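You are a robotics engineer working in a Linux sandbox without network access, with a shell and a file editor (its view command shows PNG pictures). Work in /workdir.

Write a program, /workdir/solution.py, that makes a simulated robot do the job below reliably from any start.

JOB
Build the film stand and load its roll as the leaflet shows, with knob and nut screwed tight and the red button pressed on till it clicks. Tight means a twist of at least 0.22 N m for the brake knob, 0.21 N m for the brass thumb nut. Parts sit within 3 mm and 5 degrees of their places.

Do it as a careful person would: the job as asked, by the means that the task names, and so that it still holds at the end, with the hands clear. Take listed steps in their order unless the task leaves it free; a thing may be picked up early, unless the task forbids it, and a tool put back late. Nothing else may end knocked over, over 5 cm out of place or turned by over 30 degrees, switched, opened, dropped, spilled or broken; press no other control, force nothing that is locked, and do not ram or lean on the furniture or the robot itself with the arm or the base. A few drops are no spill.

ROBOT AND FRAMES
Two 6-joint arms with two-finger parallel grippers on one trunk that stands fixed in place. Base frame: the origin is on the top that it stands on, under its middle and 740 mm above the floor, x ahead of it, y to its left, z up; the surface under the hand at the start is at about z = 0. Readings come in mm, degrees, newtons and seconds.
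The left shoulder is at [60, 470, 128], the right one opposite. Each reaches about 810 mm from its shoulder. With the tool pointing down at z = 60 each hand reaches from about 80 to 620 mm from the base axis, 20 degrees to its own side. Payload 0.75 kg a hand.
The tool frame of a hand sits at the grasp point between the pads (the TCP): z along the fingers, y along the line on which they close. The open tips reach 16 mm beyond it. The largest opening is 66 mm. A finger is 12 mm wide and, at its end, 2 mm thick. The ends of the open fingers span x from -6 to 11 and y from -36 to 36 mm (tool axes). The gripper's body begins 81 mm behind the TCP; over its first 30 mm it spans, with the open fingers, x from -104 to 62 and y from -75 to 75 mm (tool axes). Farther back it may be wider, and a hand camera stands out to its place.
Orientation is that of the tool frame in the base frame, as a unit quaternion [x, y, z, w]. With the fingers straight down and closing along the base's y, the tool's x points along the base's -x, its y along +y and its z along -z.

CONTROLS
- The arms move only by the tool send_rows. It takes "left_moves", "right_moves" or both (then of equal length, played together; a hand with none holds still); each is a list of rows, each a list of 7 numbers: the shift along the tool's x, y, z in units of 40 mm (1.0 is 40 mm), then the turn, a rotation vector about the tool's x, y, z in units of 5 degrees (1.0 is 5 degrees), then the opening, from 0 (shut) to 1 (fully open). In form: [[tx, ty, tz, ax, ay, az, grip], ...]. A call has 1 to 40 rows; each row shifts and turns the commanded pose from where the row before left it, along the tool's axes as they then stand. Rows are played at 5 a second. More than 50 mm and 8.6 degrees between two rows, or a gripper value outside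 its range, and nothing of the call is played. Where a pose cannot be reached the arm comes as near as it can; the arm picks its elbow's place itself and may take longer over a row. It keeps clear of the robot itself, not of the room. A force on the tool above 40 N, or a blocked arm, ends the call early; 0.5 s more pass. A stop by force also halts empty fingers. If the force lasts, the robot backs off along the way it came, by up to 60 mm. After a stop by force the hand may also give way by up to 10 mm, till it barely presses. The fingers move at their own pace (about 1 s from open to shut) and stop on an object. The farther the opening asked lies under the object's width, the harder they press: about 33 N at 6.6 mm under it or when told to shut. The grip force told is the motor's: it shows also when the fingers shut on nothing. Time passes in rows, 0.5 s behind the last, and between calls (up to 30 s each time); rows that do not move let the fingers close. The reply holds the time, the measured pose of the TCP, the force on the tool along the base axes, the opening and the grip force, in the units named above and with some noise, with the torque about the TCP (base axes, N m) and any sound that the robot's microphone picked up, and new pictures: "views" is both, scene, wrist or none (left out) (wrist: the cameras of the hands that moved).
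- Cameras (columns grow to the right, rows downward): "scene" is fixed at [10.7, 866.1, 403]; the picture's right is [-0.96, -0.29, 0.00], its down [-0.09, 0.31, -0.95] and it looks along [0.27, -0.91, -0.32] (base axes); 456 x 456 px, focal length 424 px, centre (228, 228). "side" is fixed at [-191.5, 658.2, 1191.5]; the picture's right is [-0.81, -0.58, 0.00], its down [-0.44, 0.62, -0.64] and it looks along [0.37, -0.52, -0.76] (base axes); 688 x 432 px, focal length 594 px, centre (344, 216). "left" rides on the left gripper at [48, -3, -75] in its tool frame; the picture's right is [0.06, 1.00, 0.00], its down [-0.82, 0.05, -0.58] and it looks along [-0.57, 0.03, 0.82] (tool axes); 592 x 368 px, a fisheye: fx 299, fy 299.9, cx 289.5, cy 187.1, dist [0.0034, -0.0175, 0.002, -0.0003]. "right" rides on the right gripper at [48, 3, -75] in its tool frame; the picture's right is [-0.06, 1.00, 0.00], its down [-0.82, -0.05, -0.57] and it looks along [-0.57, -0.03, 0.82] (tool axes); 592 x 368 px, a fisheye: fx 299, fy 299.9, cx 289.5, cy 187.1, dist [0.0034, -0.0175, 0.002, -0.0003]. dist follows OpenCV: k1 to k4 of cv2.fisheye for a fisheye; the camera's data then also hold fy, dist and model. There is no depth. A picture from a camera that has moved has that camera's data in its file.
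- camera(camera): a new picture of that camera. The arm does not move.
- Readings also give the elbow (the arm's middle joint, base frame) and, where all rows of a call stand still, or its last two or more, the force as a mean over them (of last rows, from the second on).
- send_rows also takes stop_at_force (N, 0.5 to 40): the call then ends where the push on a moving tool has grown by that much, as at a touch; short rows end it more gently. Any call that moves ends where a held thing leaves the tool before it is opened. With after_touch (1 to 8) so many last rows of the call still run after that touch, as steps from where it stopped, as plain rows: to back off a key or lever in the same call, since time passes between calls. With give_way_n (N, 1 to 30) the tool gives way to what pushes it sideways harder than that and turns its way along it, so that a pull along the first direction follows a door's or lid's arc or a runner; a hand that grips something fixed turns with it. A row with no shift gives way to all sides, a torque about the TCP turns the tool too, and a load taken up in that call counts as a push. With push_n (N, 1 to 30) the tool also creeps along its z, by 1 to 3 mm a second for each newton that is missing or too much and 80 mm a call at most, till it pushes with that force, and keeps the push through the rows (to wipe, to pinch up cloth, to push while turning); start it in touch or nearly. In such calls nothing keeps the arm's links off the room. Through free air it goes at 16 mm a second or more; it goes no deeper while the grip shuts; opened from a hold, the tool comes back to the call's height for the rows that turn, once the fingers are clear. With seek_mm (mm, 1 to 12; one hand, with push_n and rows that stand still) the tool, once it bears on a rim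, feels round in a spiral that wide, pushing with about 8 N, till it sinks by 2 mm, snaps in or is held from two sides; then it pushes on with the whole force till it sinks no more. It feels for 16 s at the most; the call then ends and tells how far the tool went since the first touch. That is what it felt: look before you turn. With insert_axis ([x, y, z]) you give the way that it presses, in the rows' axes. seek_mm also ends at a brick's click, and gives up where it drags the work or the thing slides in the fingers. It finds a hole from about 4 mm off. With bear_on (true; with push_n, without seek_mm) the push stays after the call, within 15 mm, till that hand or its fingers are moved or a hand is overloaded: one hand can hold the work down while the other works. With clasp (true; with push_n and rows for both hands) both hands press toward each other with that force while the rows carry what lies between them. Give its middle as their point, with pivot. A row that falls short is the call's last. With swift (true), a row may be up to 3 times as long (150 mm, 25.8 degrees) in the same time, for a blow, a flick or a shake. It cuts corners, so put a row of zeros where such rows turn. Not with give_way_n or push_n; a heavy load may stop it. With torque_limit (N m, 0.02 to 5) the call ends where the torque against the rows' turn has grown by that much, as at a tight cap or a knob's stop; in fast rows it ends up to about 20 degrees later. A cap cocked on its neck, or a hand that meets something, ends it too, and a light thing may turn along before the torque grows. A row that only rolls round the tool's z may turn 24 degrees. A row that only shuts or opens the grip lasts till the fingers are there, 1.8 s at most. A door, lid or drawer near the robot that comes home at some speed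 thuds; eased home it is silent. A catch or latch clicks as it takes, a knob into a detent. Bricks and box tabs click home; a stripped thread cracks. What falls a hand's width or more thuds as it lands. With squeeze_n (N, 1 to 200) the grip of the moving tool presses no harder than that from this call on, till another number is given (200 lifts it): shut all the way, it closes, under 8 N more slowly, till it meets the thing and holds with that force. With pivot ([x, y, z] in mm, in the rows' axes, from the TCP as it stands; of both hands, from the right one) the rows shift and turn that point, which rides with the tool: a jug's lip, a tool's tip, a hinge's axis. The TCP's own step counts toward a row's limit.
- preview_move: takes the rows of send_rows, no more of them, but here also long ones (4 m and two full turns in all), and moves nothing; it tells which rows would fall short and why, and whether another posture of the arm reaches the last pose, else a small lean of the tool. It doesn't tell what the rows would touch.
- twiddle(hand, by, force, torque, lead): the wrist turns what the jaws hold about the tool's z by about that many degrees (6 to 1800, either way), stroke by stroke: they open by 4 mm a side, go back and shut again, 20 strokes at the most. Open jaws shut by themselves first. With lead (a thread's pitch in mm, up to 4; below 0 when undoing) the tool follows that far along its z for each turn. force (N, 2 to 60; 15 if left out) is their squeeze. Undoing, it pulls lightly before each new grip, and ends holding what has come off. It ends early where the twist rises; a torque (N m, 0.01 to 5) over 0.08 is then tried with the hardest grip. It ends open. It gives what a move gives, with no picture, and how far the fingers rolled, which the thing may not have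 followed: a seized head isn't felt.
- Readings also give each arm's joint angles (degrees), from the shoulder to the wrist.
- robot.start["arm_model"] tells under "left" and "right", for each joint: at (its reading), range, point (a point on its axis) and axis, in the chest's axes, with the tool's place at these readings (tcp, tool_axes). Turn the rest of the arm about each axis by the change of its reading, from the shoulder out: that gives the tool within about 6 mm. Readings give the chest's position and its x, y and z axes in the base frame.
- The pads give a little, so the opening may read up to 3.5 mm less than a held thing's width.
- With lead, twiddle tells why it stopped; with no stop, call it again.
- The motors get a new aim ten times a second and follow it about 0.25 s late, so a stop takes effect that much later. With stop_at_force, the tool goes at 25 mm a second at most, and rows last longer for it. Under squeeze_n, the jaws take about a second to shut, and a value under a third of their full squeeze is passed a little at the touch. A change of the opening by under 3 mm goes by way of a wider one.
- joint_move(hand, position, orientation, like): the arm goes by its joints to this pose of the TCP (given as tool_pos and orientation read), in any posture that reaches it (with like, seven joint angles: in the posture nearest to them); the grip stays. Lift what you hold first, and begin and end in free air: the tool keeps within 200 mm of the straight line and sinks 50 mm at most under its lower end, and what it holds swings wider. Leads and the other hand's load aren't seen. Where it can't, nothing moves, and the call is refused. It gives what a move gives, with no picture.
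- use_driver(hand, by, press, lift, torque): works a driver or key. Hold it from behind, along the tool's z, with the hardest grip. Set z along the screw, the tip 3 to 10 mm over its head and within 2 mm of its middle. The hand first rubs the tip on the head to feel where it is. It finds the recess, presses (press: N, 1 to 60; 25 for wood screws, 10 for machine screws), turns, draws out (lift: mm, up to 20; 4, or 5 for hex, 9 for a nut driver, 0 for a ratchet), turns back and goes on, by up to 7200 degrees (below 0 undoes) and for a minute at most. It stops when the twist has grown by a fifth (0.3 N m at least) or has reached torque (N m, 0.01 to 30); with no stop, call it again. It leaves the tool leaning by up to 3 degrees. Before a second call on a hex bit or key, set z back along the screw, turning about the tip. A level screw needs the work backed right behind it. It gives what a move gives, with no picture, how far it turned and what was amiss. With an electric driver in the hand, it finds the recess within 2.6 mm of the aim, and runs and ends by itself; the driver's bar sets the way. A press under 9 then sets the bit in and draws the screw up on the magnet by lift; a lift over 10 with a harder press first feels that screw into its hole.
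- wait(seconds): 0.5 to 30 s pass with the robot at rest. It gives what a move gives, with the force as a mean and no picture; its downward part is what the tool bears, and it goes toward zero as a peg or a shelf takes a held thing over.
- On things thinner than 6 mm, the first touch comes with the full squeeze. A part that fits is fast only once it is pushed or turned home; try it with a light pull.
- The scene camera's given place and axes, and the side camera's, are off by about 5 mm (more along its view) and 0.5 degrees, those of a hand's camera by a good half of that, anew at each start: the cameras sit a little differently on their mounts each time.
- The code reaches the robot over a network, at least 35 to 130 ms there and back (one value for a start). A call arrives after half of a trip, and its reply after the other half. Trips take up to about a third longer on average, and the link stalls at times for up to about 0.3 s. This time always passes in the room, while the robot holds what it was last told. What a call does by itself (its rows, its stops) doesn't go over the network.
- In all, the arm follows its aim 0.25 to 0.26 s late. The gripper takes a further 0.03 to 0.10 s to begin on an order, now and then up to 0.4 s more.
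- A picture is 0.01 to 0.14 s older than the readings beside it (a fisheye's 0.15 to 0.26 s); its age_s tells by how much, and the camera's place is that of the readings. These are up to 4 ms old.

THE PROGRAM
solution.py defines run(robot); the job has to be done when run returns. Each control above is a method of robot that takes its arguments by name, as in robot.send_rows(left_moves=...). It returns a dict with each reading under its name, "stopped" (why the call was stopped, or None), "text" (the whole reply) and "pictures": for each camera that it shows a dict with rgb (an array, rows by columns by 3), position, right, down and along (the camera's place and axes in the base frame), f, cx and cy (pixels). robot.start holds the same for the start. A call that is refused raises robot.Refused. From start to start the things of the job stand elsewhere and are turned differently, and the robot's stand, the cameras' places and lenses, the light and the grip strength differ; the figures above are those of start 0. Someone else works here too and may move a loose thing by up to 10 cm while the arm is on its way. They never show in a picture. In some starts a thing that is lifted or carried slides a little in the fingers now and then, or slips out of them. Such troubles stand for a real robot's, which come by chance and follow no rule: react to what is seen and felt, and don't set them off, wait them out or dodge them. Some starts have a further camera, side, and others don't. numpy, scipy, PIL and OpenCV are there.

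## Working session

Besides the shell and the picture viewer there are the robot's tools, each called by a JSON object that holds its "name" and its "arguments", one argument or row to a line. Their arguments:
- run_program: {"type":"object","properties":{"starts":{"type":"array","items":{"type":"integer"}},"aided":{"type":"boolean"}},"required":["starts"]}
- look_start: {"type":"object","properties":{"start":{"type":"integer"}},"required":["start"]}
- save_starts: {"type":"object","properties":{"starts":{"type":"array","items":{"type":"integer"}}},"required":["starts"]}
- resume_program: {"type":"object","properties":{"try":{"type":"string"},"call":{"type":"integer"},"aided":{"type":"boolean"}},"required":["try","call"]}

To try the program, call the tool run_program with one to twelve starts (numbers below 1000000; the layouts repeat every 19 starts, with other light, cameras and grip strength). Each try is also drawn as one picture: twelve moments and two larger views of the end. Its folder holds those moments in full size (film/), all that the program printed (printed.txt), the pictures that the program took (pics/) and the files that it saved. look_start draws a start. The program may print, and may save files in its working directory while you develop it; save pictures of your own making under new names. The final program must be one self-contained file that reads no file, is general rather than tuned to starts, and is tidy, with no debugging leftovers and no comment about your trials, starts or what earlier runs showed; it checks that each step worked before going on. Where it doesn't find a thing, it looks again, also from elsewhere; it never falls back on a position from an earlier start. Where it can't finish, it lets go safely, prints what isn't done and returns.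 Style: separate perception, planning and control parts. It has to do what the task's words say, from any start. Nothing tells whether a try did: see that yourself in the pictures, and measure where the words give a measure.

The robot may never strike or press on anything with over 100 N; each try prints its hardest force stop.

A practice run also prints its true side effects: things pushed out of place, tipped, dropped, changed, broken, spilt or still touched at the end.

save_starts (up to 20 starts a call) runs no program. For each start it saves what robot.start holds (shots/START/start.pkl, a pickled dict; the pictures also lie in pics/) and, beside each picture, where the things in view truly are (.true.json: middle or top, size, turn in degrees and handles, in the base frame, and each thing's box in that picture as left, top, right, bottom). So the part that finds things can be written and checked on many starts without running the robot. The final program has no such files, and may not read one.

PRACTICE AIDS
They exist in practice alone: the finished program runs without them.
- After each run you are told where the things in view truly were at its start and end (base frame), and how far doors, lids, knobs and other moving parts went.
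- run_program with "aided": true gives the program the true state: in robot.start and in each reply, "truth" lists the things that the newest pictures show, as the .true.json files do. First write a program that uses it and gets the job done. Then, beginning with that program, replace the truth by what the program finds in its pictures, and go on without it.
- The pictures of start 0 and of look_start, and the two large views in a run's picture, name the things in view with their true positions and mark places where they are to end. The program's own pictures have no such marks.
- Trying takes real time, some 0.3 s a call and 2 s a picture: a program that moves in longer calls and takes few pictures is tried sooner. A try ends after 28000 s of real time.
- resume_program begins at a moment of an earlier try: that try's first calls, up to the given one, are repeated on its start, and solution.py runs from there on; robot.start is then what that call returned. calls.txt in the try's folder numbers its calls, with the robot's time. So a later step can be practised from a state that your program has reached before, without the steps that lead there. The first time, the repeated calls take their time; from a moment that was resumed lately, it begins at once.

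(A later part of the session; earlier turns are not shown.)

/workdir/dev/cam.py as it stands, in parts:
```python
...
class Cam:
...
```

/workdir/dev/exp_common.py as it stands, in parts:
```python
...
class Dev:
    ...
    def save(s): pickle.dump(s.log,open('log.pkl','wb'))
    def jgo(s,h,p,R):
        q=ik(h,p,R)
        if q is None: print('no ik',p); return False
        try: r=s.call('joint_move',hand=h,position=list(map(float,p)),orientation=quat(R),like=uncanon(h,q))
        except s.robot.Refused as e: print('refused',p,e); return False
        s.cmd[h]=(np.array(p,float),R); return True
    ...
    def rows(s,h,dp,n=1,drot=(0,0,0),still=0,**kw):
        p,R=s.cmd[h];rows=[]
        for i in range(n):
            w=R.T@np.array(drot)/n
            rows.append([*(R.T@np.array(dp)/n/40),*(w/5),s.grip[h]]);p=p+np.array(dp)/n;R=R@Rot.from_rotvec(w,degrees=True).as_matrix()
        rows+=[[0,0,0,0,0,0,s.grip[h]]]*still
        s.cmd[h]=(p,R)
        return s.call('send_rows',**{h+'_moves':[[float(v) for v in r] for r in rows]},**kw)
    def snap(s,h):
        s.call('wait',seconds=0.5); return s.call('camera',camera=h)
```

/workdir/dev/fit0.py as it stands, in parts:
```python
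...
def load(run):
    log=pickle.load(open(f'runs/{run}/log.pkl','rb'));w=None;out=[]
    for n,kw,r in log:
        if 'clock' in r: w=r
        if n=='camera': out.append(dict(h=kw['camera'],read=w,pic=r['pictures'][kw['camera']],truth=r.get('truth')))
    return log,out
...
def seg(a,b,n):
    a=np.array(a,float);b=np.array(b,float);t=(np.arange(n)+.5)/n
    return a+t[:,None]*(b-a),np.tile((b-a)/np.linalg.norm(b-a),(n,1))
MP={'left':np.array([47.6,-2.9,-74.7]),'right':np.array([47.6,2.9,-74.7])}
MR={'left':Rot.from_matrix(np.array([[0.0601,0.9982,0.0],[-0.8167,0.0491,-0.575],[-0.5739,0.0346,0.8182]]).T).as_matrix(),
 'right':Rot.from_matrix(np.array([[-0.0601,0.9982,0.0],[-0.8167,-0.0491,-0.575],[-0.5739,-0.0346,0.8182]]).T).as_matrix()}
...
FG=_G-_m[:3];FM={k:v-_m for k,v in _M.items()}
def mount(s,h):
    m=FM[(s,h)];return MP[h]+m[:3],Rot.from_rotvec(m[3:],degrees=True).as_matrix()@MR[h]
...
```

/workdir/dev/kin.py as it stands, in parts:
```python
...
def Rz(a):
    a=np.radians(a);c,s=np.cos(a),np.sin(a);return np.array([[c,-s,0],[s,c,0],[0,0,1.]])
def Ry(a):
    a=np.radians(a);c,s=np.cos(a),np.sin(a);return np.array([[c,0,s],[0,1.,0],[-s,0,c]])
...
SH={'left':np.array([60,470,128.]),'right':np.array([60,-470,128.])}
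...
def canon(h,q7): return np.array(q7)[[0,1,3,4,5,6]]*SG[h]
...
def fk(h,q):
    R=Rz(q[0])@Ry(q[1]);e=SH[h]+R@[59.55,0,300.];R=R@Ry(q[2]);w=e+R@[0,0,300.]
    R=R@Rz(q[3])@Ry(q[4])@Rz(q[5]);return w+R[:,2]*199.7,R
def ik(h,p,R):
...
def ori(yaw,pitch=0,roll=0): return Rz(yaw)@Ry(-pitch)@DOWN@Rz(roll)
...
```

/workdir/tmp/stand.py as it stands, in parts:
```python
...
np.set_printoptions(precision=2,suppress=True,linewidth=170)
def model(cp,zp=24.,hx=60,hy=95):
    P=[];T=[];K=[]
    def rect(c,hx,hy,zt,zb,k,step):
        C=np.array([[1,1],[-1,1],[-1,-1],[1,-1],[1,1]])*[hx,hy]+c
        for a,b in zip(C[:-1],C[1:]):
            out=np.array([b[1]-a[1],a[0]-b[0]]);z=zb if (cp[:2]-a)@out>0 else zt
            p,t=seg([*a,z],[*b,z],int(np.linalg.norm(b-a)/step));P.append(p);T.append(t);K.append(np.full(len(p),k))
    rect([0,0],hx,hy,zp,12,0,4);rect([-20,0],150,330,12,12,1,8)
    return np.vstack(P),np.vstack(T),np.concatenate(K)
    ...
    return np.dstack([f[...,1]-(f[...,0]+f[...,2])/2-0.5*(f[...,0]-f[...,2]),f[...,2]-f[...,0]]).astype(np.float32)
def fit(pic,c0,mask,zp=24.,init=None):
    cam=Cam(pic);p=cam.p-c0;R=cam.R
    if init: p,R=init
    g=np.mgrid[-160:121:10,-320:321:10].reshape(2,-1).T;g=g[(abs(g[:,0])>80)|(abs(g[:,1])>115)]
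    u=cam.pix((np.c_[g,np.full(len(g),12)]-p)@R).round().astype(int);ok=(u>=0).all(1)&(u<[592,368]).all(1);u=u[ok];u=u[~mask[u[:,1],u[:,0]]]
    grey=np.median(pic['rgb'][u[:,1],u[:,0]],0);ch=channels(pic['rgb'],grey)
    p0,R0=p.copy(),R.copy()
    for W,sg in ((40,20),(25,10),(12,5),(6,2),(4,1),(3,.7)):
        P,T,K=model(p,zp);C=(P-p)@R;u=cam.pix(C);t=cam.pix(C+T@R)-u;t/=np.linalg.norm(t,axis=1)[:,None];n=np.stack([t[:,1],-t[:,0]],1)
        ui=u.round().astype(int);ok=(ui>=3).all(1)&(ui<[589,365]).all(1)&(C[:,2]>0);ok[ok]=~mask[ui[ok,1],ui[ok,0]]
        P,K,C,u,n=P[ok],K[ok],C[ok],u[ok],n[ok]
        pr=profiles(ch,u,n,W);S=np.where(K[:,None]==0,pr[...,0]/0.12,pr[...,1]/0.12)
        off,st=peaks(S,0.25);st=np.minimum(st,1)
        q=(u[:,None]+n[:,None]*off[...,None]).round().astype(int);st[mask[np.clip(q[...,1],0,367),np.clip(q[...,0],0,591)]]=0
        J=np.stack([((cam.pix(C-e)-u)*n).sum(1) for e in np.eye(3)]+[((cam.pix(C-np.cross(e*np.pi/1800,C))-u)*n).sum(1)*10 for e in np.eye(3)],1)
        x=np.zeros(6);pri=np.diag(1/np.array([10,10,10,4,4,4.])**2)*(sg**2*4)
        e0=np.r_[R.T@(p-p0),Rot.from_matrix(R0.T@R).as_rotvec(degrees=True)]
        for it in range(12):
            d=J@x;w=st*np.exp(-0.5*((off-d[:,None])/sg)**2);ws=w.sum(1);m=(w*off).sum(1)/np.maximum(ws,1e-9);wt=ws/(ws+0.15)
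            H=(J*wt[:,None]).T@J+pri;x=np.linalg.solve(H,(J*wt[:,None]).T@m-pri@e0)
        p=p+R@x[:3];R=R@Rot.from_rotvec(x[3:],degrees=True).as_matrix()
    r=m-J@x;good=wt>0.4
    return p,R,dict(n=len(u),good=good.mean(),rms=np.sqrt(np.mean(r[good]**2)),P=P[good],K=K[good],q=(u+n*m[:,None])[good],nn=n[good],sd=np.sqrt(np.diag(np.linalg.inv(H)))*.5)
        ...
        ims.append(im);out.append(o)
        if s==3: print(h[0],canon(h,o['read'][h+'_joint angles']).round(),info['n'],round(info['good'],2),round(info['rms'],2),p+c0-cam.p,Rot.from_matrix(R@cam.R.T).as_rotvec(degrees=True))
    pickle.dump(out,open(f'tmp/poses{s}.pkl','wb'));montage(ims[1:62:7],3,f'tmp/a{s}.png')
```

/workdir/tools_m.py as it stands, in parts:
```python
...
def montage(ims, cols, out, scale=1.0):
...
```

```bash
cd /workdir; python3 - <<'E'
import re
s=open('tmp/stand.py').read()
s=s.replace("zp=24.,hx=60,hy=95","zp=26.,hx=59.7,hy=94.7").replace("zp=24.,init","zp=26.,init")
s=s.replace("            p,t=seg([*a,z]","            if z<zt:\n                if (cp[:2]-a)@out/np.linalg.norm(out)/(cp[2]-zt)>0.06: continue\n                z=zt\n            p,t=seg([*a,z]")
s=s.replace("if s==3: print","if 0: print")
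open('tmp/stand.py','w').write(s)
E
python3 tmp/stand.py
cat > tmp/km.py <<'E'
import sys; sys.path[:0]=['dev','.','tmp']
from fit0 import *
from scipy.optimize import least_squares
np.set_printoptions(precision=2,suppress=True,linewidth=190)
def chain(h,q):
    R0=Rz(q[0]);R1=R0@Ry(q[1]);e=SH[h]+R1@[59.55,0,300.];R2=R1@Ry(q[2]);w=e+R2@[0,0,300.];R3=R2@Rz(q[3]);R4=R3@Ry(q[4]);R5=R4@Rz(q[5])
    ax=np.array([[0,0,1],R0[:,1],R0[:,1],R2[:,2],R3[:,1],R4[:,2]]);pt=np.array([SH[h],SH[h],e,w,w,w])
    return ax,pt,R1,e,R2,w,R5
def torque(h,q):
    ax,pt,R1,e,R2,w,R5=chain(h,q)
    M=[(1,0.8,SH[h]+R1@[20,0,206]),(2,.32,e+R2@[0,0,105]),(3,.41,e+R2@[0,0,251]),(4,.12,w+R5@[0,0,45]),(5,.6,w+R5@[-12,0,110])]
    return np.array([sum(m*np.cross(c-pt[j],[0,0,-9.81])@ax[j] for k,m,c in M if k>=j) for j in range(6)])/1000
def refq(h,read):
    q=canon(h,read[h+'_joint angles']);return q
if __name__=='__main__':
  for s in (3,6):
    O=pickle.load(open(f'tmp/poses{s}.pkl','rb'))
    for h in MP:
        ob=[o for o in O if o['h']==h][4:];mp,mr=mount(s,h)
        for o in ob: o['q']=refq(h,o['read']);o['tau']=torque(h,o['q']);o['cam']=Cam(o['pic'])
        def pred(o,x,mode):
            dq=x[:6]+x[6:12]*o['tau']+x[12:18]*np.tanh(o['tau']/np.array([1,.3,.3,.05,.05,.02]))
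            p0,R0=fk(h,o['q']);p,R=fk(h,o['q']+dq)
            # exact read camera pose -> read tool pose
            Rr=o['cam'].R@MR[h].T;pr=o['cam'].p-Rr@MP[h];D=R@R0.T;R=D@Rr;p=p+D@(pr-p0)
            B=Rot.from_rotvec(x[27:30],degrees=True).as_matrix()
            pc=p+R@(mp+x[18:21]);Rc=R@Rot.from_rotvec(x[21:24],degrees=True).as_matrix()@mr
            return B@(pc-SH[h])+SH[h]+x[24:27],B@Rc
        for name,free in (('off',range(6)),('off+flex',range(12)),('+play',range(18)),('+mount',range(24)),('+base',range(30))):
            free=list(free)
            def res(y):
                x=np.zeros(30);x[free]=y;r=[]
                for o in ob:
                    p,R=pred(o,x,0);r.append(np.r_[o['fit'][0]-p,Rot.from_matrix(o['fit'][1]@R.T).as_rotvec(degrees=True)*4])
                return np.r_[np.ravel(r),y*0.1]
            so=least_squares(res,np.zeros(len(free)),loss='soft_l1');r=so.fun[:-len(free)].reshape(-1,6)/[1,1,1,4,4,4]
            print(s,h,name,np.sqrt((r**2).mean(0)),'\n     ',so.x if name in('+play','+base') else '')
E
python3 tmp/km.py | grep -v '^ *$'
```

```text
3 left off [1.99 0.95 1.63 0.27 0.43 0.11] 
3 left off+flex [1.82 1.11 1.51 0.27 0.4  0.11] 
3 left +play [1.81 1.12 1.5  0.27 0.4  0.11] 
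      [-0.76 -0.6  -0.49 -0.19 -1.89 -1.35  0.    0.1   0.38 -0.55  0.19 -1.88  0.   -0.6  -0.49  0.1  -0.06  0.09]
3 left +mount [1.51 1.28 1.49 0.2  0.28 0.11] 
3 left +base [1.16 1.27 1.06 0.14 0.21 0.11] 
      [-0.06  0.05 -1.07  0.44 -2.3  -0.55  0.    0.06  0.64 -0.17 -0.72 -0.51  0.    0.05 -1.07 -0.01 -0.05 -0.14  0.73  0.48 -0.44  0.3  -0.12 -0.06 -9.17 -1.98  3.83 -0.57  0.33 -0.06]
3 right off [1.49 1.83 1.67 0.26 0.33 0.15] 
3 right off+flex [1.46 1.9  1.35 0.26 0.31 0.13] 
3 right +play [1.51 1.89 1.34 0.25 0.29 0.13] 
      [-0.43  0.52 -1.44 -0.5   2.16  1.26  0.   -0.07  0.43  0.6  -0.48 -1.54 -0.    0.52 -1.44 -0.12  0.11  0.28]
3 right +mount [1.51 1.55 1.44 0.19 0.28 0.11] 
3 right +base [1.27 1.25 1.26 0.07 0.25 0.05] 
      [ 0.09  0.24 -0.2  -0.86  1.61  0.89 -0.    0.01  0.08  0.97  0.11 -1.93 -0.    0.24 -0.2  -0.08  0.01  0.15 -0.25  0.24  1.15 -0.14  0.13  0.94  4.33  1.12  2.49  0.66 -0.1   0.09]
6 left off [1.37 1.06 1.39 0.26 0.26 0.14] 
6 left off+flex [1.37 1.05 1.31 0.26 0.27 0.14] 
6 left +play [1.37 1.04 1.31 0.26 0.27 0.14] 
      [-0.99  0.26 -0.97  2.33  0.2  -1.77 -0.   -0.02  0.29 -0.29 -0.05  1.58  0.    0.26 -0.97  0.04 -0.03 -0.01]
6 left +mount [1.3  0.97 1.35 0.15 0.22 0.13] 
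6 left +base [1.32 1.04 0.92 0.11 0.2  0.13] 
      [-0.55 -0.   -1.42  3.15 -0.14 -0.68  0.    0.    0.61 -1.   -0.89  2.03 -0.   -0.   -1.42  0.05 -0.02 -0.14  0.29 -0.49 -0.73  0.28 -0.04 -1.15 -3.   -0.84  1.51  0.18  0.86 -0.55]
6 right off [1.4  1.48 0.68 0.25 0.25 0.19] 
6 right off+flex [1.37 1.46 0.68 0.24 0.27 0.16] 
6 right +play [1.37 1.45 0.68 0.24 0.27 0.16] 
      [ 0.98  0.08 -0.68 -1.61 -0.87  0.52  0.    0.02  0.25  0.44 -0.09 -0.58  0.    0.08 -0.68 -0.01  0.1   0.25]
6 right +mount [1.3  1.3  0.62 0.13 0.22 0.12] 
6 right +base [1.   1.32 0.57 0.15 0.15 0.11] 
      [ 0.26  0.36 -0.07 -1.61 -1.39 -0.48  0.    0.03  0.12  0.94 -0.13 -0.93  0.    0.36 -0.07 -0.09  0.    0.12 -0.06 -0.27  0.16 -0.24  0.04  0.54 -3.17  2.2   3.72  0.62 -0.33  0.26]
```

```bash
cd /workdir; cat dev/kin.py dev/exp_common.py > solution.py; cat >> solution.py <<'E'
def run(robot):
    d=Dev(robot)
    T={t['name']:t for t in robot.start['truth']}
    d.jgo('right',[230,-400,280],ori(0));d.jgo('left',[230,400,280],ori(0))
    for h,sg in (('left',1),('right',-1)):
        for p,R in (([330,sg*110,270],ori(-sg*50,0)),([170,sg*190,270],ori(-sg*10,-15)),([290,sg*230,270],ori(0,-15)),([400,sg*230,260],ori(0,-10)),([490,sg*250,220],ori(sg*10,0))):
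            if d.jgo(h,p,R): T.update({t['name']:t for t in d.snap(h)['truth']})
        d.jgo(h,[230,sg*400,280],ori(0))
    names=[n for n in T if 'stand' not in n and 'shirt' not in n]
    obst=[(np.array(t['centre'][:2]),t['size'][0]/2,t['foot_top_z'][1]) for n,t in T.items() if n in names]
    c=np.array(T['film stand base']['centre'][:2]);obst+=[(c+[0,35],8,151),(c+[0,-45],8,151),(c+[-40,-80],8,65),(np.zeros(2),70,700)]
    lf=np.array(T['film stand leaflet']['centre'])
    G=np.array([[x,y,z] for z,xs,ys in ((16,(-2,11),(-36,36)),(-20,(-15,18),(-52,-33,33,52)),(-50,(-28,0,32),(-80,-55,-33,33,55,80)),(-81,(-104,-70,-30,0,30,62),(-75,-40,0,40,75)),(-140,(-60,0,45),(-45,0,45))) for x in xs for y in ys],float)
    def free(p,R):
        P=p+G@R.T
        if P[:,2].min()<45: return False
        if ((abs(P[:,1]-lf[1])<240)&((P[:,0]-lf[0]+96)*1.38>P[:,2]-50)).any(): return False
        return all(not((np.linalg.norm(P[:,:2]-o,axis=1)<r+35)&(P[:,2]<z+25)).any() for o,r,z in obst)
    for h,sg in (('left',1),('right',-1)):
        for n in names:
            t=T[n];c=np.array(t['centre'])
            if c[1]*sg<0 or (c[1]==0 and sg>0): continue
            az=np.degrees(np.arctan2(c[1]-SH[h][1],c[0]-60))
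            for pitch,dy in ((0,0),(30,40)):
                done=False
                for dist in (55,75,100,130):
                    for yaw in (0,-40,40,-80,80,-120,120):
                        R=ori(az+dy+yaw,pitch);p=c+[0,0,t['size'][2]*.3]-R[:,2]*dist;q=ik(h,p,R)
                        if q is None or q[2]>150 or abs(q[3])>110 or abs(q[4])<15 or not all(free(p+[0,0,k],R) for k in (0,30,60,90)): continue
                        up=np.array([p[0],p[1],220.])
                        if not d.jgo(h,up,R): continue
                        k=int((220-p[2])/30)+1;d.rows(h,p-up+[0,0,8],k);d.snap(h);d.log[-1][1]['part']=n;d.rows(h,up-p-[0,0,8],k);done=True;break
                    if done: break
        d.jgo(h,[230,sg*400,280],ori(0))
    d.save()
E
```

```text
(no output)
```

{"name": "run_program", "arguments": {
  "starts": [0,2,11,13,16,18],
  "aided": true
}}

```text
start 0: the program ran to its end; ended at 143 s after 126 calls; force stops 0; side effects: none; picture: runs/006_start0/film.png
truly, at the start (base frame, mm): brake disc middle [259.0, 97.0, 16.0], turned -36.0 degrees; lower core plug middle [469.0, 238.0, 24.0], turned -46.0 degrees; bundling film roll middle [513.0, -300.0, 52.0], turned 158.0 degrees; upper core plug middle [418.0, -349.0, 20.0], turned 176.0 degrees; collar middle [303.0, -213.0, 20.0], turned -107.0 degrees; guide roller middle [321.0, 328.0, 56.0], turned 98.0 degrees; bridge bar middle [156.0, -21.0, 5.0], turned -59.0 degrees; brake knob middle [445.0, 342.0, 13.0], turned -145.0 degrees; brass thumb nut middle [499.0, -150.0, 20.0], turned -167.0 degrees; film catch button middle [510.0, 322.0, 21.0], turned 16.0 degrees; film stand base middle [403.0, 0.0, 82.0], turned -90.0 degrees; film stand board middle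 [383.0, 0.0, 13.0], turned -90.0 degrees; film stand leaflet middle [643.0, 0.0, 133.0], turned -90.0 degrees
truly, at the end (base frame, mm): brake disc middle [259.0, 97.0, 16.0], turned -36.0 degrees; lower core plug middle [469.0, 238.0, 24.0], turned -46.0 degrees; bundling film roll middle [513.0, -300.0, 52.0], turned 158.0 degrees; upper core plug middle [418.0, -349.0, 20.0], turned 176.0 degrees; collar middle [323.0, -162.0, 20.0], turned -107.0 degrees; guide roller middle [321.0, 328.0, 56.0], turned 98.0 degrees; bridge bar middle [156.0, -21.0, 5.0], turned -59.0 degrees; brake knob middle [445.0, 342.0, 13.0], turned -145.0 degrees; brass thumb nut middle [499.0, -150.0, 20.0], turned -167.0 degrees; film catch button middle [510.0, 322.0, 21.0], turned 16.0 degrees; folded teal t-shirt middle [270.0, 770.0, 31.0], turned -89.0 degrees
no ik [ 499. -150.  220.]
no ik [ 499. -150.  220.]
no ik [ 499. -150.  220.]
no ik [ 499. -150.  220.]
no ik [ 499. -150.  220.]
no ik [ 499. -150.  220.]
no ik [ 499. -150.  220.]
no ik [ 499. -150.  220.]
no ik [ 499. -150.  220.]
no ik [ 499. -150.  220.]
no ik [ 499. -150.  220.]
no ik [ 499. -150.  220.]
no ik [ 499. -150.  220.]
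no ik [ 499. -150.  220.]
no ik [ 499. -150.  220.]
no ik [ 499. -150.  220.]
no ik [ 499. -150.  220.]
no ik [ 499. -150.  220.]
no ik [ 499. -150.  220.]
no ik [ 499. -150.  220.]
no ik [ 499. -150.  220.]
no ik [ 499. -150.  220.]
no ik [ 499. -150.  220.]
no ik [ 499. -150.  220.]
no ik [ 499. -150.  220.]
no ik [ 499. -150.  220.]

start 2: the program ran to its end; ended at 147 s after 131 calls; force stops 0; side effects: none; picture: runs/006_start2/film.png
truly, at the start (base frame, mm): brake disc middle [417.0, 296.0, 11.0], turned 84.0 degrees; lower core plug middle [266.0, 169.0, 24.0], turned -131.0 degrees; bundling film roll middle [193.0, -57.0, 52.0], turned -33.0 degrees; upper core plug middle [228.0, -405.0, 20.0], turned 86.0 degrees; collar middle [255.0, -154.0, 20.0], turned 68.0 degrees; guide roller middle [386.0, -212.0, 56.0], turned -166.0 degrees; bridge bar middle [317.0, -353.0, 17.0], turned 81.0 degrees; brake knob middle [246.0, 86.0, 23.0], turned -109.0 degrees; brass thumb nut middle [139.0, 63.0, 8.0], turned 116.0 degrees; film catch button middle [224.0, 296.0, 9.0], turned -177.0 degrees; film stand base middle [353.0, -50.0, 82.0], turned -90.0 degrees; film stand board middle [333.0, -50.0, 13.0], turned -90.0 degrees; film stand leaflet middle [593.0, -50.0, 133.0], turned -90.0 degrees
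truly, at the end (base frame, mm): brake disc middle [417.0, 296.0, 11.0], turned 84.0 degrees; lower core plug middle [266.0, 169.0, 24.0], turned -131.0 degrees; bundling film roll middle [193.0, -57.0, 52.0], turned -33.0 degrees; upper core plug middle [228.0, -405.0, 20.0], turned 86.0 degrees; collar middle [255.0, -154.0, 20.0], turned 68.0 degrees; guide roller middle [386.0, -212.0, 56.0], turned -166.0 degrees; bridge bar middle [317.0, -353.0, 17.0], turned 81.0 degrees; brake knob middle [246.0, 86.0, 23.0], turned -109.0 degrees; brass thumb nut middle [139.0, 63.0, 8.0], turned 116.0 degrees; film catch button middle [224.0, 296.0, 9.0], turned -177.0 degrees; folded teal t-shirt middle [220.0, 720.0, 31.0], turned -89.0 degrees; folded teal t-shirt middle [223.0, 724.0, 10.0], turned -91.0 degrees

start 11: the program ran to its end; ended at 140 s after 121 calls; force stops 0; side effects: none; picture: runs/006_start11/film.png
truly, at the start (base frame, mm): brake disc middle [104.0, 85.0, 4.0], turned 53.0 degrees; lower core plug middle [155.0, 305.0, 24.0], turned 82.0 degrees; bundling film roll middle [283.0, -403.0, 28.0], turned -8.0 degrees; upper core plug middle [159.0, -288.0, 25.0], turned -138.0 degrees; collar middle [410.0, -198.0, 20.0], turned 25.0 degrees; guide roller middle [396.0, 51.0, 56.0], turned 24.0 degrees; bridge bar middle [123.0, -100.0, 14.0], turned 109.0 degrees; brake knob middle [255.0, 297.0, 23.0], turned -56.0 degrees; brass thumb nut middle [357.0, -132.0, 20.0], turned -109.0 degrees; film catch button middle [217.0, 185.0, 21.0], turned -109.0 degrees; film stand base middle [303.0, 0.0, 82.0], turned -90.0 degrees; film stand board middle [283.0, 0.0, 13.0], turned -90.0 degrees; film stand leaflet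 middle [545.0, 18.0, 133.0], turned -90.0 degrees
truly, at the end (base frame, mm): brake disc middle [104.0, 85.0, 4.0], turned 53.0 degrees; lower core plug middle [155.0, 305.0, 24.0], turned 82.0 degrees; bundling film roll middle [283.0, -403.0, 28.0], turned -8.0 degrees; upper core plug middle [159.0, -288.0, 25.0], turned -138.0 degrees; collar middle [410.0, -198.0, 20.0], turned 25.0 degrees; guide roller middle [396.0, 51.0, 56.0], turned 24.0 degrees; bridge bar middle [123.0, -100.0, 14.0], turned 109.0 degrees; brake knob middle [255.0, 297.0, 23.0], turned -56.0 degrees; brass thumb nut middle [357.0, -132.0, 20.0], turned -109.0 degrees; film catch button middle [217.0, 185.0, 21.0], turned -109.0 degrees
no ik [396.  51. 220.]
no ik [396.  51. 220.]
no ik [396.  51. 220.]
no ik [396.  51. 220.]
no ik [396.  51. 220.]
no ik [396.  51. 220.]
no ik [396.  51. 220.]
no ik [396.  51. 220.]
no ik [396.  51. 220.]
no ik [396.  51. 220.]
no ik [396.  51. 220.]
no ik [396.  51. 220.]
no ik [396.  51. 220.]
no ik [396.  51. 220.]

start 13: the program ran to its end; ended at 152 s after 126 calls; force stops 0; side effects: none; picture: runs/006_start13/film.png
truly, at the start (base frame, mm): brake disc middle [151.0, -109.0, 4.0], turned -15.0 degrees; lower core plug middle [369.0, 169.0, 24.0], turned 53.0 degrees; bundling film roll middle [201.0, -273.0, 40.0], turned -99.0 degrees; upper core plug middle [249.0, -358.0, 13.0], turned -177.0 degrees; collar middle [307.0, -207.0, 20.0], turned 108.0 degrees; guide roller middle [621.0, 386.0, 14.0], turned -6.0 degrees; bridge bar middle [255.0, 160.0, 17.0], turned -19.0 degrees; brake knob middle [218.0, 213.0, 18.0], turned -78.0 degrees; brass thumb nut middle [490.0, -188.0, 20.0], turned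 -1.0 degrees; film catch button middle [489.0, -81.0, 21.0], turned -15.0 degrees; film stand base middle [403.0, 0.0, 82.0], turned -90.0 degrees; film stand board middle [383.0, 0.0, 13.0], turned -90.0 degrees; film stand leaflet middle [646.0, -12.0, 133.0], turned -90.0 degrees
truly, at the end (base frame, mm): brake disc middle [151.0, -109.0, 4.0], turned -15.0 degrees; lower core plug middle [369.0, 169.0, 24.0], turned 53.0 degrees; bundling film roll middle [201.0, -273.0, 40.0], turned -99.0 degrees; upper core plug middle [249.0, -358.0, 13.0], turned -177.0 degrees; collar middle [307.0, -207.0, 20.0], turned 108.0 degrees; guide roller middle [621.0, 386.0, 14.0], turned -6.0 degrees; bridge bar middle [255.0, 160.0, 17.0], turned -19.0 degrees; brake knob middle [218.0, 213.0, 18.0], turned -78.0 degrees; brass thumb nut middle [490.0, -188.0, 20.0], turned -1.0 degrees; film catch button middle [489.0, -81.0, 21.0], turned -15.0 degrees; folded teal t-shirt middle [270.0, 770.0, 31.0], turned -89.0 degrees
no ik [621. 386. 220.]
no ik [621. 386. 220.]
no ik [621. 386. 220.]
no ik [621. 386. 220.]
no ik [621. 386. 220.]
no ik [621. 386. 220.]
no ik [621. 386. 220.]
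no ik [621. 386. 220.]
no ik [621. 386. 220.]
no ik [621. 386. 220.]
no ik [621. 386. 220.]
no ik [621. 386. 220.]
no ik [621. 386. 220.]
no ik [621. 386. 220.]
no ik [621. 386. 220.]
no ik [621. 386. 220.]
no ik [621. 386. 220.]
no ik [621. 386. 220.]
no ik [621. 386. 220.]
no ik [621. 386. 220.]
no ik [621. 386. 220.]
no ik [489. -81. 220.]
no ik [489. -81. 220.]
no ik [489. -81. 220.]
no ik [489. -81. 220.]

start 16: the program ran to its end; ended at 143 s after 126 calls; force stops 0; side effects: none; picture: runs/006_start16/film.png
truly, at the start (base frame, mm): brake disc middle [139.0, -53.0, 4.0], turned 105.0 degrees; lower core plug middle [138.0, 132.0, 12.0], turned -86.0 degrees; bundling film roll middle [458.0, -274.0, 52.0], turned 131.0 degrees; upper core plug middle [339.0, -302.0, 25.0], turned -178.0 degrees; collar middle [170.0, -330.0, 8.0], turned -177.0 degrees; guide roller middle [457.0, -24.0, 56.0], turned 83.0 degrees; bridge bar middle [250.0, 283.0, 17.0], turned -87.0 degrees; brake knob middle [316.0, 268.0, 23.0], turned 46.0 degrees; brass thumb nut middle [344.0, -150.0, 20.0], turned -109.0 degrees; film catch button middle [408.0, 354.0, 9.0], turned -166.0 degrees; film stand base middle [353.0, 0.0, 82.0], turned -90.0 degrees; film stand board middle [333.0, 0.0, 13.0], turned -90.0 degrees; film stand leaflet middle [593.0, 0.0, 133.0], turned -90.0 degrees
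truly, at the end (base frame, mm): brake disc middle [139.0, -53.0, 4.0], turned 105.0 degrees; lower core plug middle [138.0, 132.0, 12.0], turned -86.0 degrees; bundling film roll middle [458.0, -274.0, 52.0], turned 131.0 degrees; upper core plug middle [339.0, -302.0, 25.0], turned -178.0 degrees; collar middle [170.0, -330.0, 8.0], turned -177.0 degrees; guide roller middle [457.0, -24.0, 56.0], turned 83.0 degrees; bridge bar middle [250.0, 283.0, 17.0], turned -87.0 degrees; brake knob middle [316.0, 268.0, 23.0], turned 46.0 degrees; brass thumb nut middle [344.0, -150.0, 20.0], turned -109.0 degrees; film catch button middle [408.0, 354.0, 9.0], turned -166.0 degrees; folded teal t-shirt middle [220.0, 770.0, 31.0], turned -89.0 degrees

start 18: the program ran to its end; ended at 145 s after 131 calls; force stops 0; side effects: none; picture: runs/006_start18/film.png
truly, at the start (base frame, mm): brake disc middle [276.0, 337.0, 13.0], turned -22.0 degrees; lower core plug middle [520.0, 317.0, 24.0], turned 172.0 degrees; bundling film roll middle [430.0, -145.0, 52.0], turned 87.0 degrees; upper core plug middle [378.0, -346.0, 18.0], turned -113.0 degrees; collar middle [194.0, -73.0, 8.0], turned 164.0 degrees; guide roller middle [511.0, -155.0, 56.0], turned 41.0 degrees; bridge bar middle [260.0, 83.0, 17.0], turned 75.0 degrees; brake knob middle [372.0, 349.0, 18.0], turned -52.0 degrees; brass thumb nut middle [240.0, -176.0, 20.0], turned 175.0 degrees; film catch button middle [254.0, 180.0, 21.0], turned -110.0 degrees; film stand base middle [403.0, 0.0, 82.0], turned -90.0 degrees; film stand board middle [383.0, 0.0, 13.0], turned -90.0 degrees; film stand leaflet middle [643.0, 0.0, 133.0], turned -90.0 degrees
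truly, at the end (base frame, mm): brake disc middle [276.0, 337.0, 13.0], turned -22.0 degrees; lower core plug middle [520.0, 317.0, 24.0], turned 172.0 degrees; bundling film roll middle [430.0, -145.0, 52.0], turned 87.0 degrees; upper core plug middle [378.0, -346.0, 18.0], turned -113.0 degrees; collar middle [194.0, -73.0, 8.0], turned 164.0 degrees; guide roller middle [511.0, -155.0, 56.0], turned 41.0 degrees; bridge bar middle [260.0, 83.0, 17.0], turned 75.0 degrees; brake knob middle [372.0, 349.0, 18.0], turned -52.0 degrees; brass thumb nut middle [240.0, -176.0, 20.0], turned 175.0 degrees; film catch button middle [254.0, 180.0, 21.0], turned -110.0 degrees; folded teal t-shirt middle [270.0, 770.0, 31.0], turned -89.0 degrees
no ik [ 511. -155.  220.]
no ik [ 511. -155.  220.]
no ik [ 511. -155.  220.]
no ik [ 511. -155.  220.]
no ik [ 511. -155.  220.]
no ik [ 511. -155.  220.]
no ik [ 511. -155.  220.]
```

```bash
cd /workdir; cat > tmp/crops.py <<'E'
import sys; sys.path[:0]=['dev','.','tmp']
from fit0 import *
want=sys.argv[1:];ims=[]
for n in want:
  row=[]
  for s in (16,0,13,18,2,11):
    log=pickle.load(open(f'runs/006_start{s}/log.pkl','rb'))
    for nm,kw,r in log:
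        if nm=='camera' and n in kw.get('part',''):
            im=r['pictures'][kw['camera']]['rgb'][50:250,190:390,::-1];im=cv2.rotate(im,cv2.ROTATE_180)
            row.append((255*(im/255.)**0.7).astype(np.uint8))
  ims+=(row+[row[0]*0]*12)[:9]
montage(ims,9,'tmp/a.png',1.1)
E
python3 tmp/crops.py disc lower upper knob nut button collar bar roller 'film roll'
```

```text
(no output)
```

View /workdir/tmp/a.png

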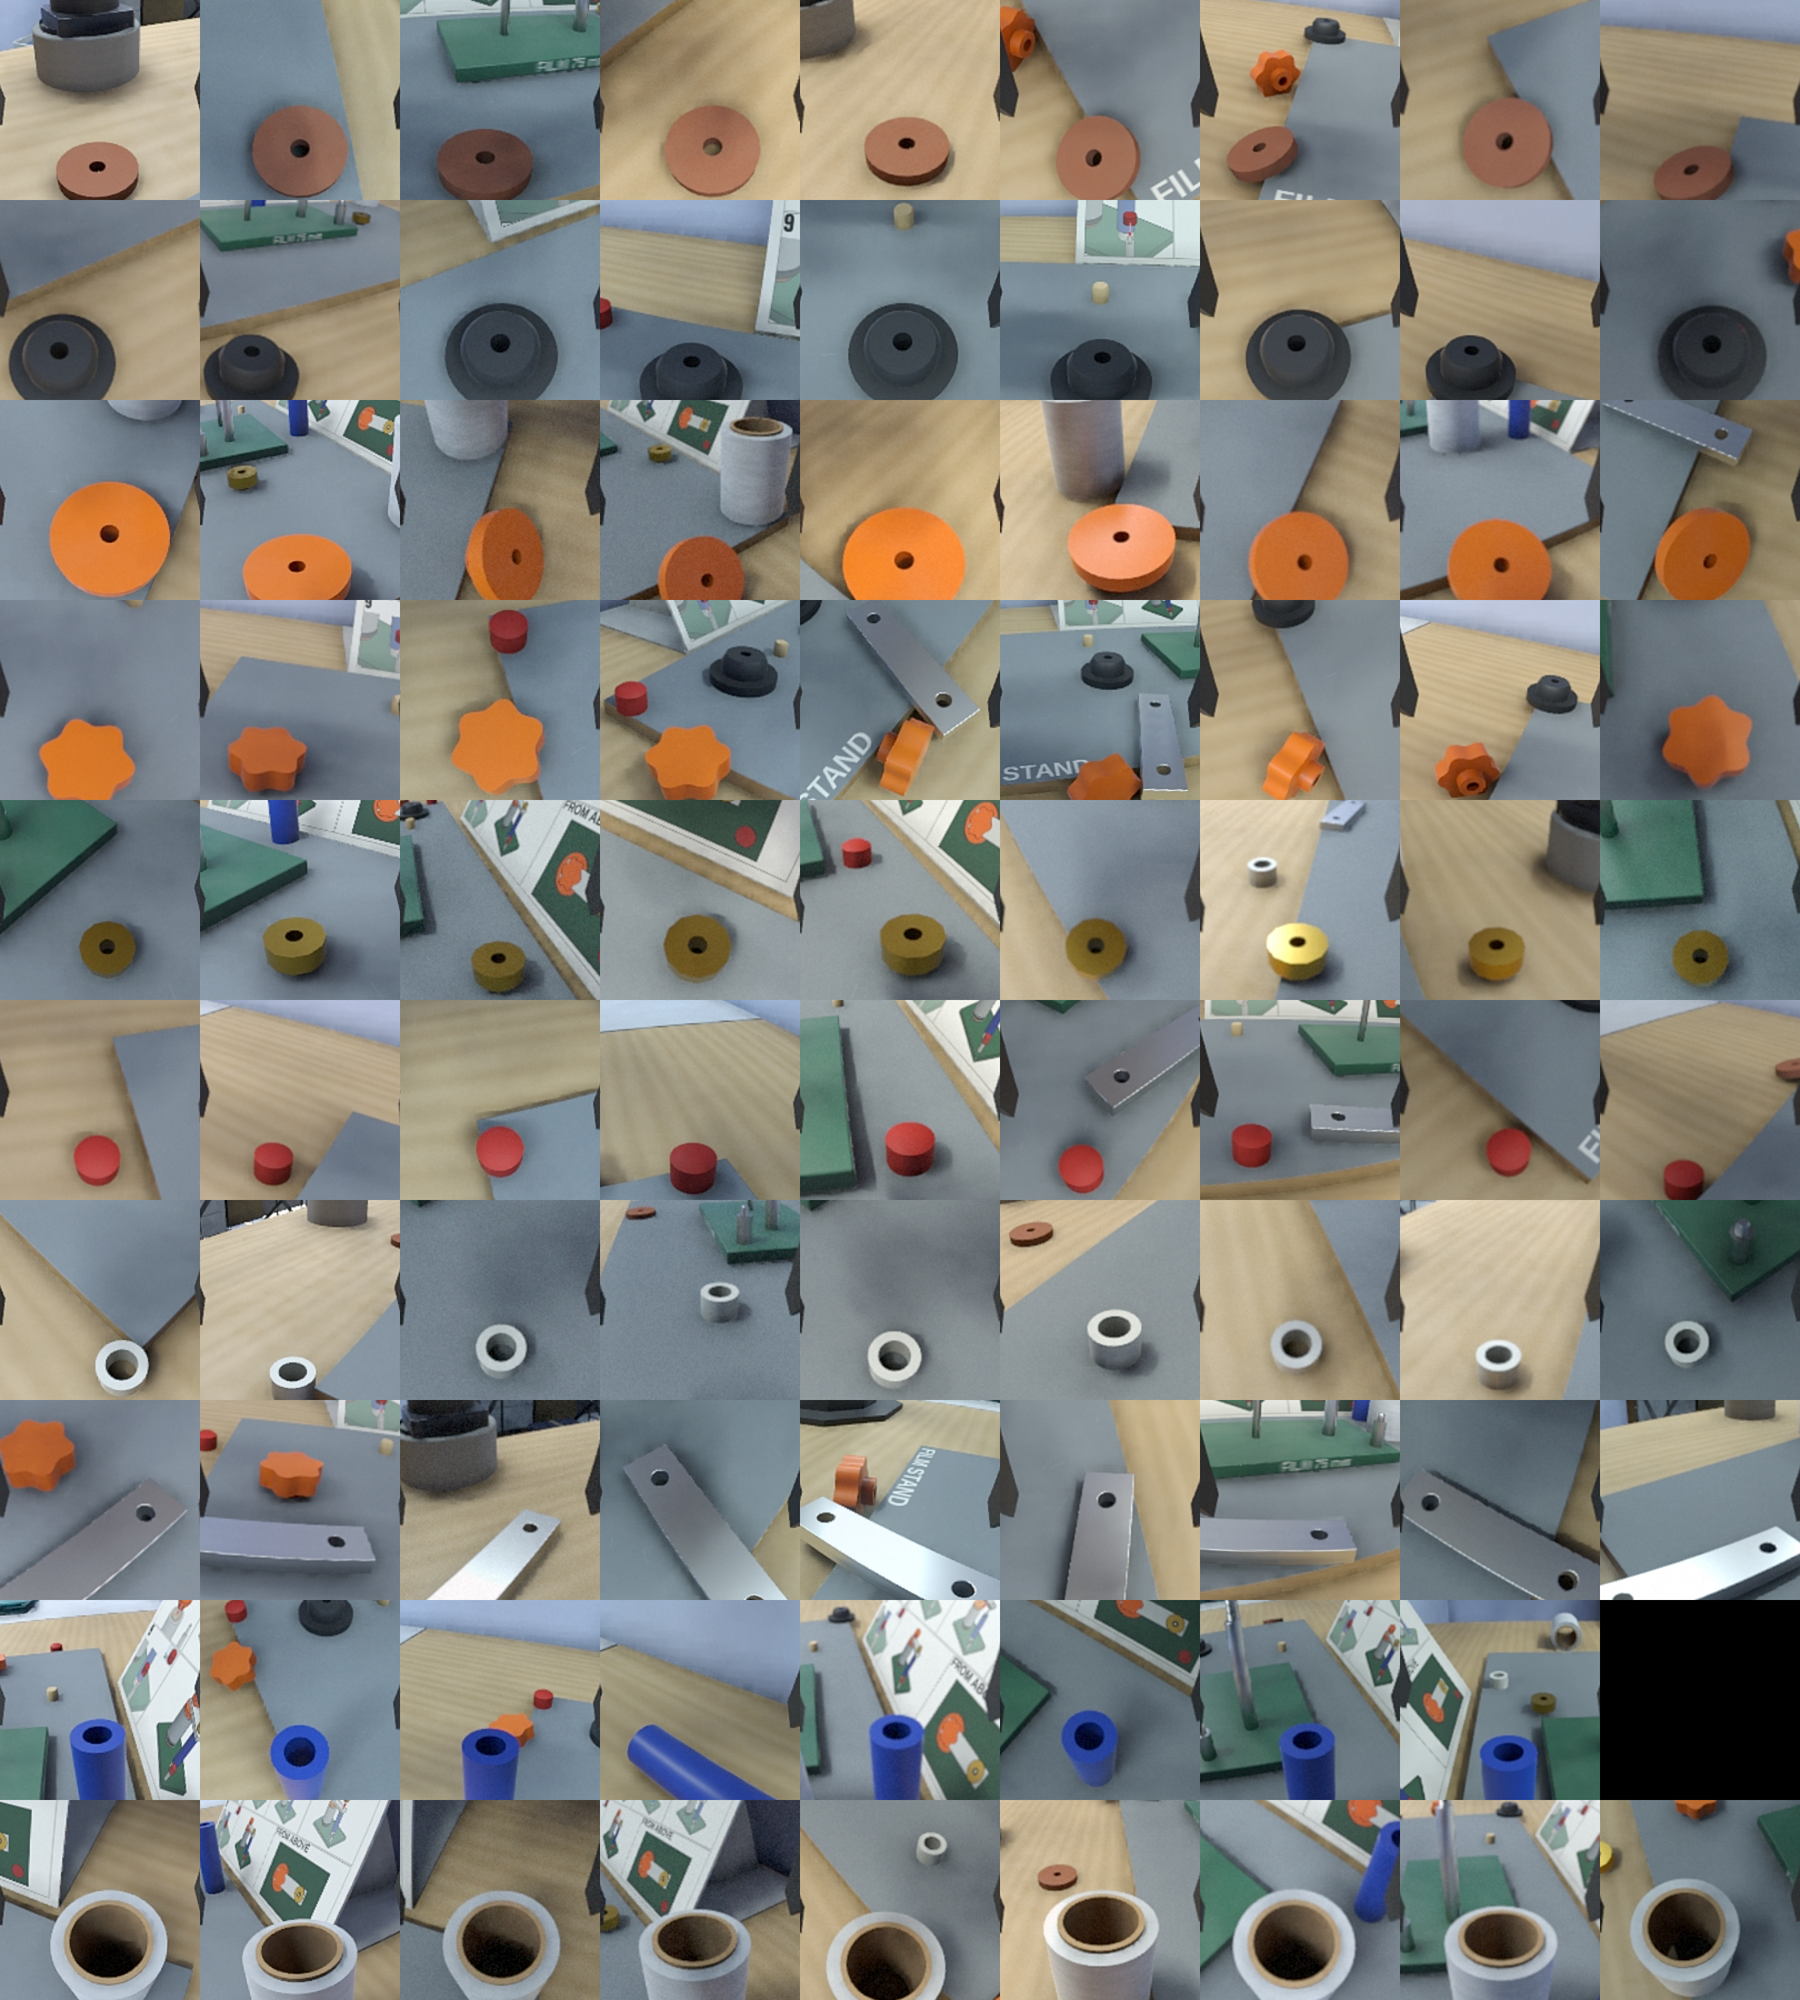

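```bash
cd /workdir; mkdir -p src; python3 - <<'E'
import sys; sys.path[:0]=['dev','.','tmp']
from fit0 import *
np.set_printoptions(precision=4,suppress=True)
for h in MP:
    A=[];B=[];E=[]
    for s in (3,6):
        for o in load(f'005_start{s}')[1]:
            if o['h']!=h: continue
            c=Cam(o['pic']);p=np.array(o['read'][h+'_tool_pos']);R=Rot.from_quat(o['read'][h+'_orientation']).as_matrix()
            A.append(R.T@(c.p-p));B.append(Rot.from_matrix(R.T@c.R).as_rotvec(degrees=True))
            pf,Rf=fk(h,canon(h,o['read'][h+'_joint angles']));E.append(np.r_[p-pf,Rot.from_matrix(R@Rf.T).as_rotvec(degrees=True)])
    print(h,np.mean(A,0),np.std(A,0),np.mean(B,0),np.std(B,0),'\n',np.mean(E,0),np.std(E,0))
print(FG)
E
cat > src/a_geometry.py <<'E'
"""Build the film stand and load its roll, in the order of the leaflet.

The file has five parts: geometry, models of the things, perception, planning and control,
followed by the job itself. Lengths are in mm and angles in degrees. A pose is a 4 x 4 matrix.
"""
import functools
import itertools
from dataclasses import dataclass, field

import cv2
import numpy as np
from scipy.spatial.transform import Rotation

HANDS = ("left", "right")
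UP = np.array([0.0, 0.0, 1.0])


class Trouble(Exception):
    """A step did not work out."""


# ======================================================================================
# Geometry
# ======================================================================================

def unit(v):
    v = np.asarray(v, float)
    return v / np.maximum(np.linalg.norm(v, axis=-1, keepdims=True), 1e-9)


def turn(vector):
    """Rotation matrix of a rotation vector."""
    return cv2.Rodrigues(np.radians(np.asarray(vector, float)))[0]


def turn_vector(matrix):
    return Rotation.from_matrix(matrix).as_rotvec(degrees=True)


def about_y(angle):
    c, s = np.cos(np.radians(angle)), np.sin(np.radians(angle))
    return np.array([[c, 0, s], [0, 1, 0], [-s, 0, c]])


def about_z(angle):
    c, s = np.cos(np.radians(angle)), np.sin(np.radians(angle))
    return np.array([[c, -s, 0], [s, c, 0], [0, 0, 1]])


def angle_between(a, b):
    return float(np.degrees(np.arccos(np.clip(unit(a) @ unit(b), -1, 1))))


def swing(a, b):
    """The least rotation that takes direction a to direction b."""
    axis = np.cross(a, b)
    if np.linalg.norm(axis) < 1e-9:
        axis = np.cross(a, [0.6, 0.8, 0.1])
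    return turn(unit(axis) * angle_between(a, b))


def pose(position=(0, 0, 0), rotation=None):
    result = np.eye(4)
    result[:3, 3] = position
    if rotation is not None:
        result[:3, :3] = rotation
    return result


def invert(p):
    return pose(-p[:3, :3].T @ p[:3, 3], p[:3, :3].T)


def apply(p, points):
    return np.asarray(points, float) @ p[:3, :3].T + p[:3, 3]


def shifted(p, vector):
    """The pose moved along the base axes."""
    return pose(vector) @ p


def raised(p, height):
    return shifted(p, UP * height)


def step(six):
    """Pose of a shift and a rotation vector."""
    return pose(six[:3], turn(six[3:]))


def difference(a, b):
    """Shift and rotation vector that lead from pose a to pose b, in the axes of a."""
    d = invert(a) @ b
    return np.r_[d[:3, 3], turn_vector(d[:3, :3])]


def between(a, b, share):
    return a @ step(difference(a, b) * share)


def distance(a, b):
    return float(np.linalg.norm(a[:3, 3] - b[:3, 3]))


def turned_about(p, point, rotation):
    """The pose turned about a point, both given in the base frame."""
    return pose(point, rotation) @ pose(-np.asarray(point, float)) @ p

E
```

```text
left [ 47.5625  -2.7793 -74.8083] [0.7598 0.6975 0.381 ] [-28.0506 -26.4454  83.6455] [0.0563 0.0587 0.0582] 
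 [ 0.0155 -0.0565 -0.0502 -0.0352 -0.0009  0.0365] [0.2491 0.2129 0.3148 0.0671 0.0617 0.059 ]
right [ 47.5869   2.8842 -74.6269] [0.2593 0.2356 0.1549] [-26.8733 -28.5209  90.2495] [0.0592 0.0593 0.0675] 
 [ 0.0311  0.0192 -0.0476  0.0187 -0.0072 -0.0322] [0.2154 0.2003 0.2835 0.0656 0.0625 0.0573]
[[ 10.9507   0.2331  16.1445]
 [ -1.504    0.3778  16.7146]
 [-27.4848   7.7364 -54.8723]
 [  9.855    2.9534  11.3098]
 [ 19.7748  26.5484 -39.9103]]
```

```bash
cd /workdir; python3 - <<'E'
import sys; sys.path[:0]=['dev','.','tmp']
from fit0 import *
np.set_printoptions(precision=2,suppress=True,linewidth=200)
for s in (3,6):
  for h in MP:
    A=[]
    for o in load(f'005_start{s}')[1]:
        if o['h']!=h: continue
        c=Cam(o['pic']);p=np.array(o['read'][h+'_tool_pos']);R=Rot.from_quat(o['read'][h+'_orientation']).as_matrix()
        A.append(np.r_[R.T@(c.p-p),o['pic']['age_s']])
    A=np.array(A);print(s,h,np.median(A,0),A.std(0)); print(A[:,0])
E
```

```text
3 left [ 48.29  -2.38 -74.98   0.19] [0.45 0.69 0.33 0.01]
[48.32 48.33 48.28 48.29 48.27 48.08 46.99 47.52 47.12 47.73 47.75 48.17 48.26 48.55 48.64 48.12 48.49 48.65 48.49 48.54 48.44 48.72 48.04 48.42 48.59 47.97 48.62 47.53 48.16 47.66 47.17 48.35 48.43
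 48.3  48.33]
3 right [ 47.47   2.97 -74.66   0.17] [0.22 0.26 0.15 0.01]
[47.37 47.46 47.47 47.5  47.5  47.84 47.22 47.87 48.1  47.61 47.53 47.4  48.03 47.84 47.8  47.26 47.36 47.48 47.62 47.44 47.4  47.41 47.57 47.36 47.34 47.38 47.45 47.66 47.64 47.28 47.38]
6 left [ 46.83  -3.17 -74.57   0.2 ] [0.51 0.6  0.27 0.01]
[46.61 46.8  46.65 46.9  46.74 47.   47.49 47.08 47.29 47.33 46.83 46.94 46.58 46.28 46.48 46.43 46.35 46.62 46.79 46.49 46.54 46.48 46.71 46.48 46.89 47.39 47.08 48.01 47.97 46.65 48.43 47.27 47.23
 47.69 47.59]
6 right [ 47.61   2.79 -74.6    0.21] [0.29 0.2  0.15 0.01]
[47.64 47.72 47.57 47.4  47.61 48.04 47.51 48.08 48.04 48.08 47.57 47.95 47.86 47.7  47.61 47.71 47.35 47.42 47.62 47.31 47.37 47.41 47.28 47.29 47.03 48.2  47.34 47.79 47.51 47.74 48.01]
```

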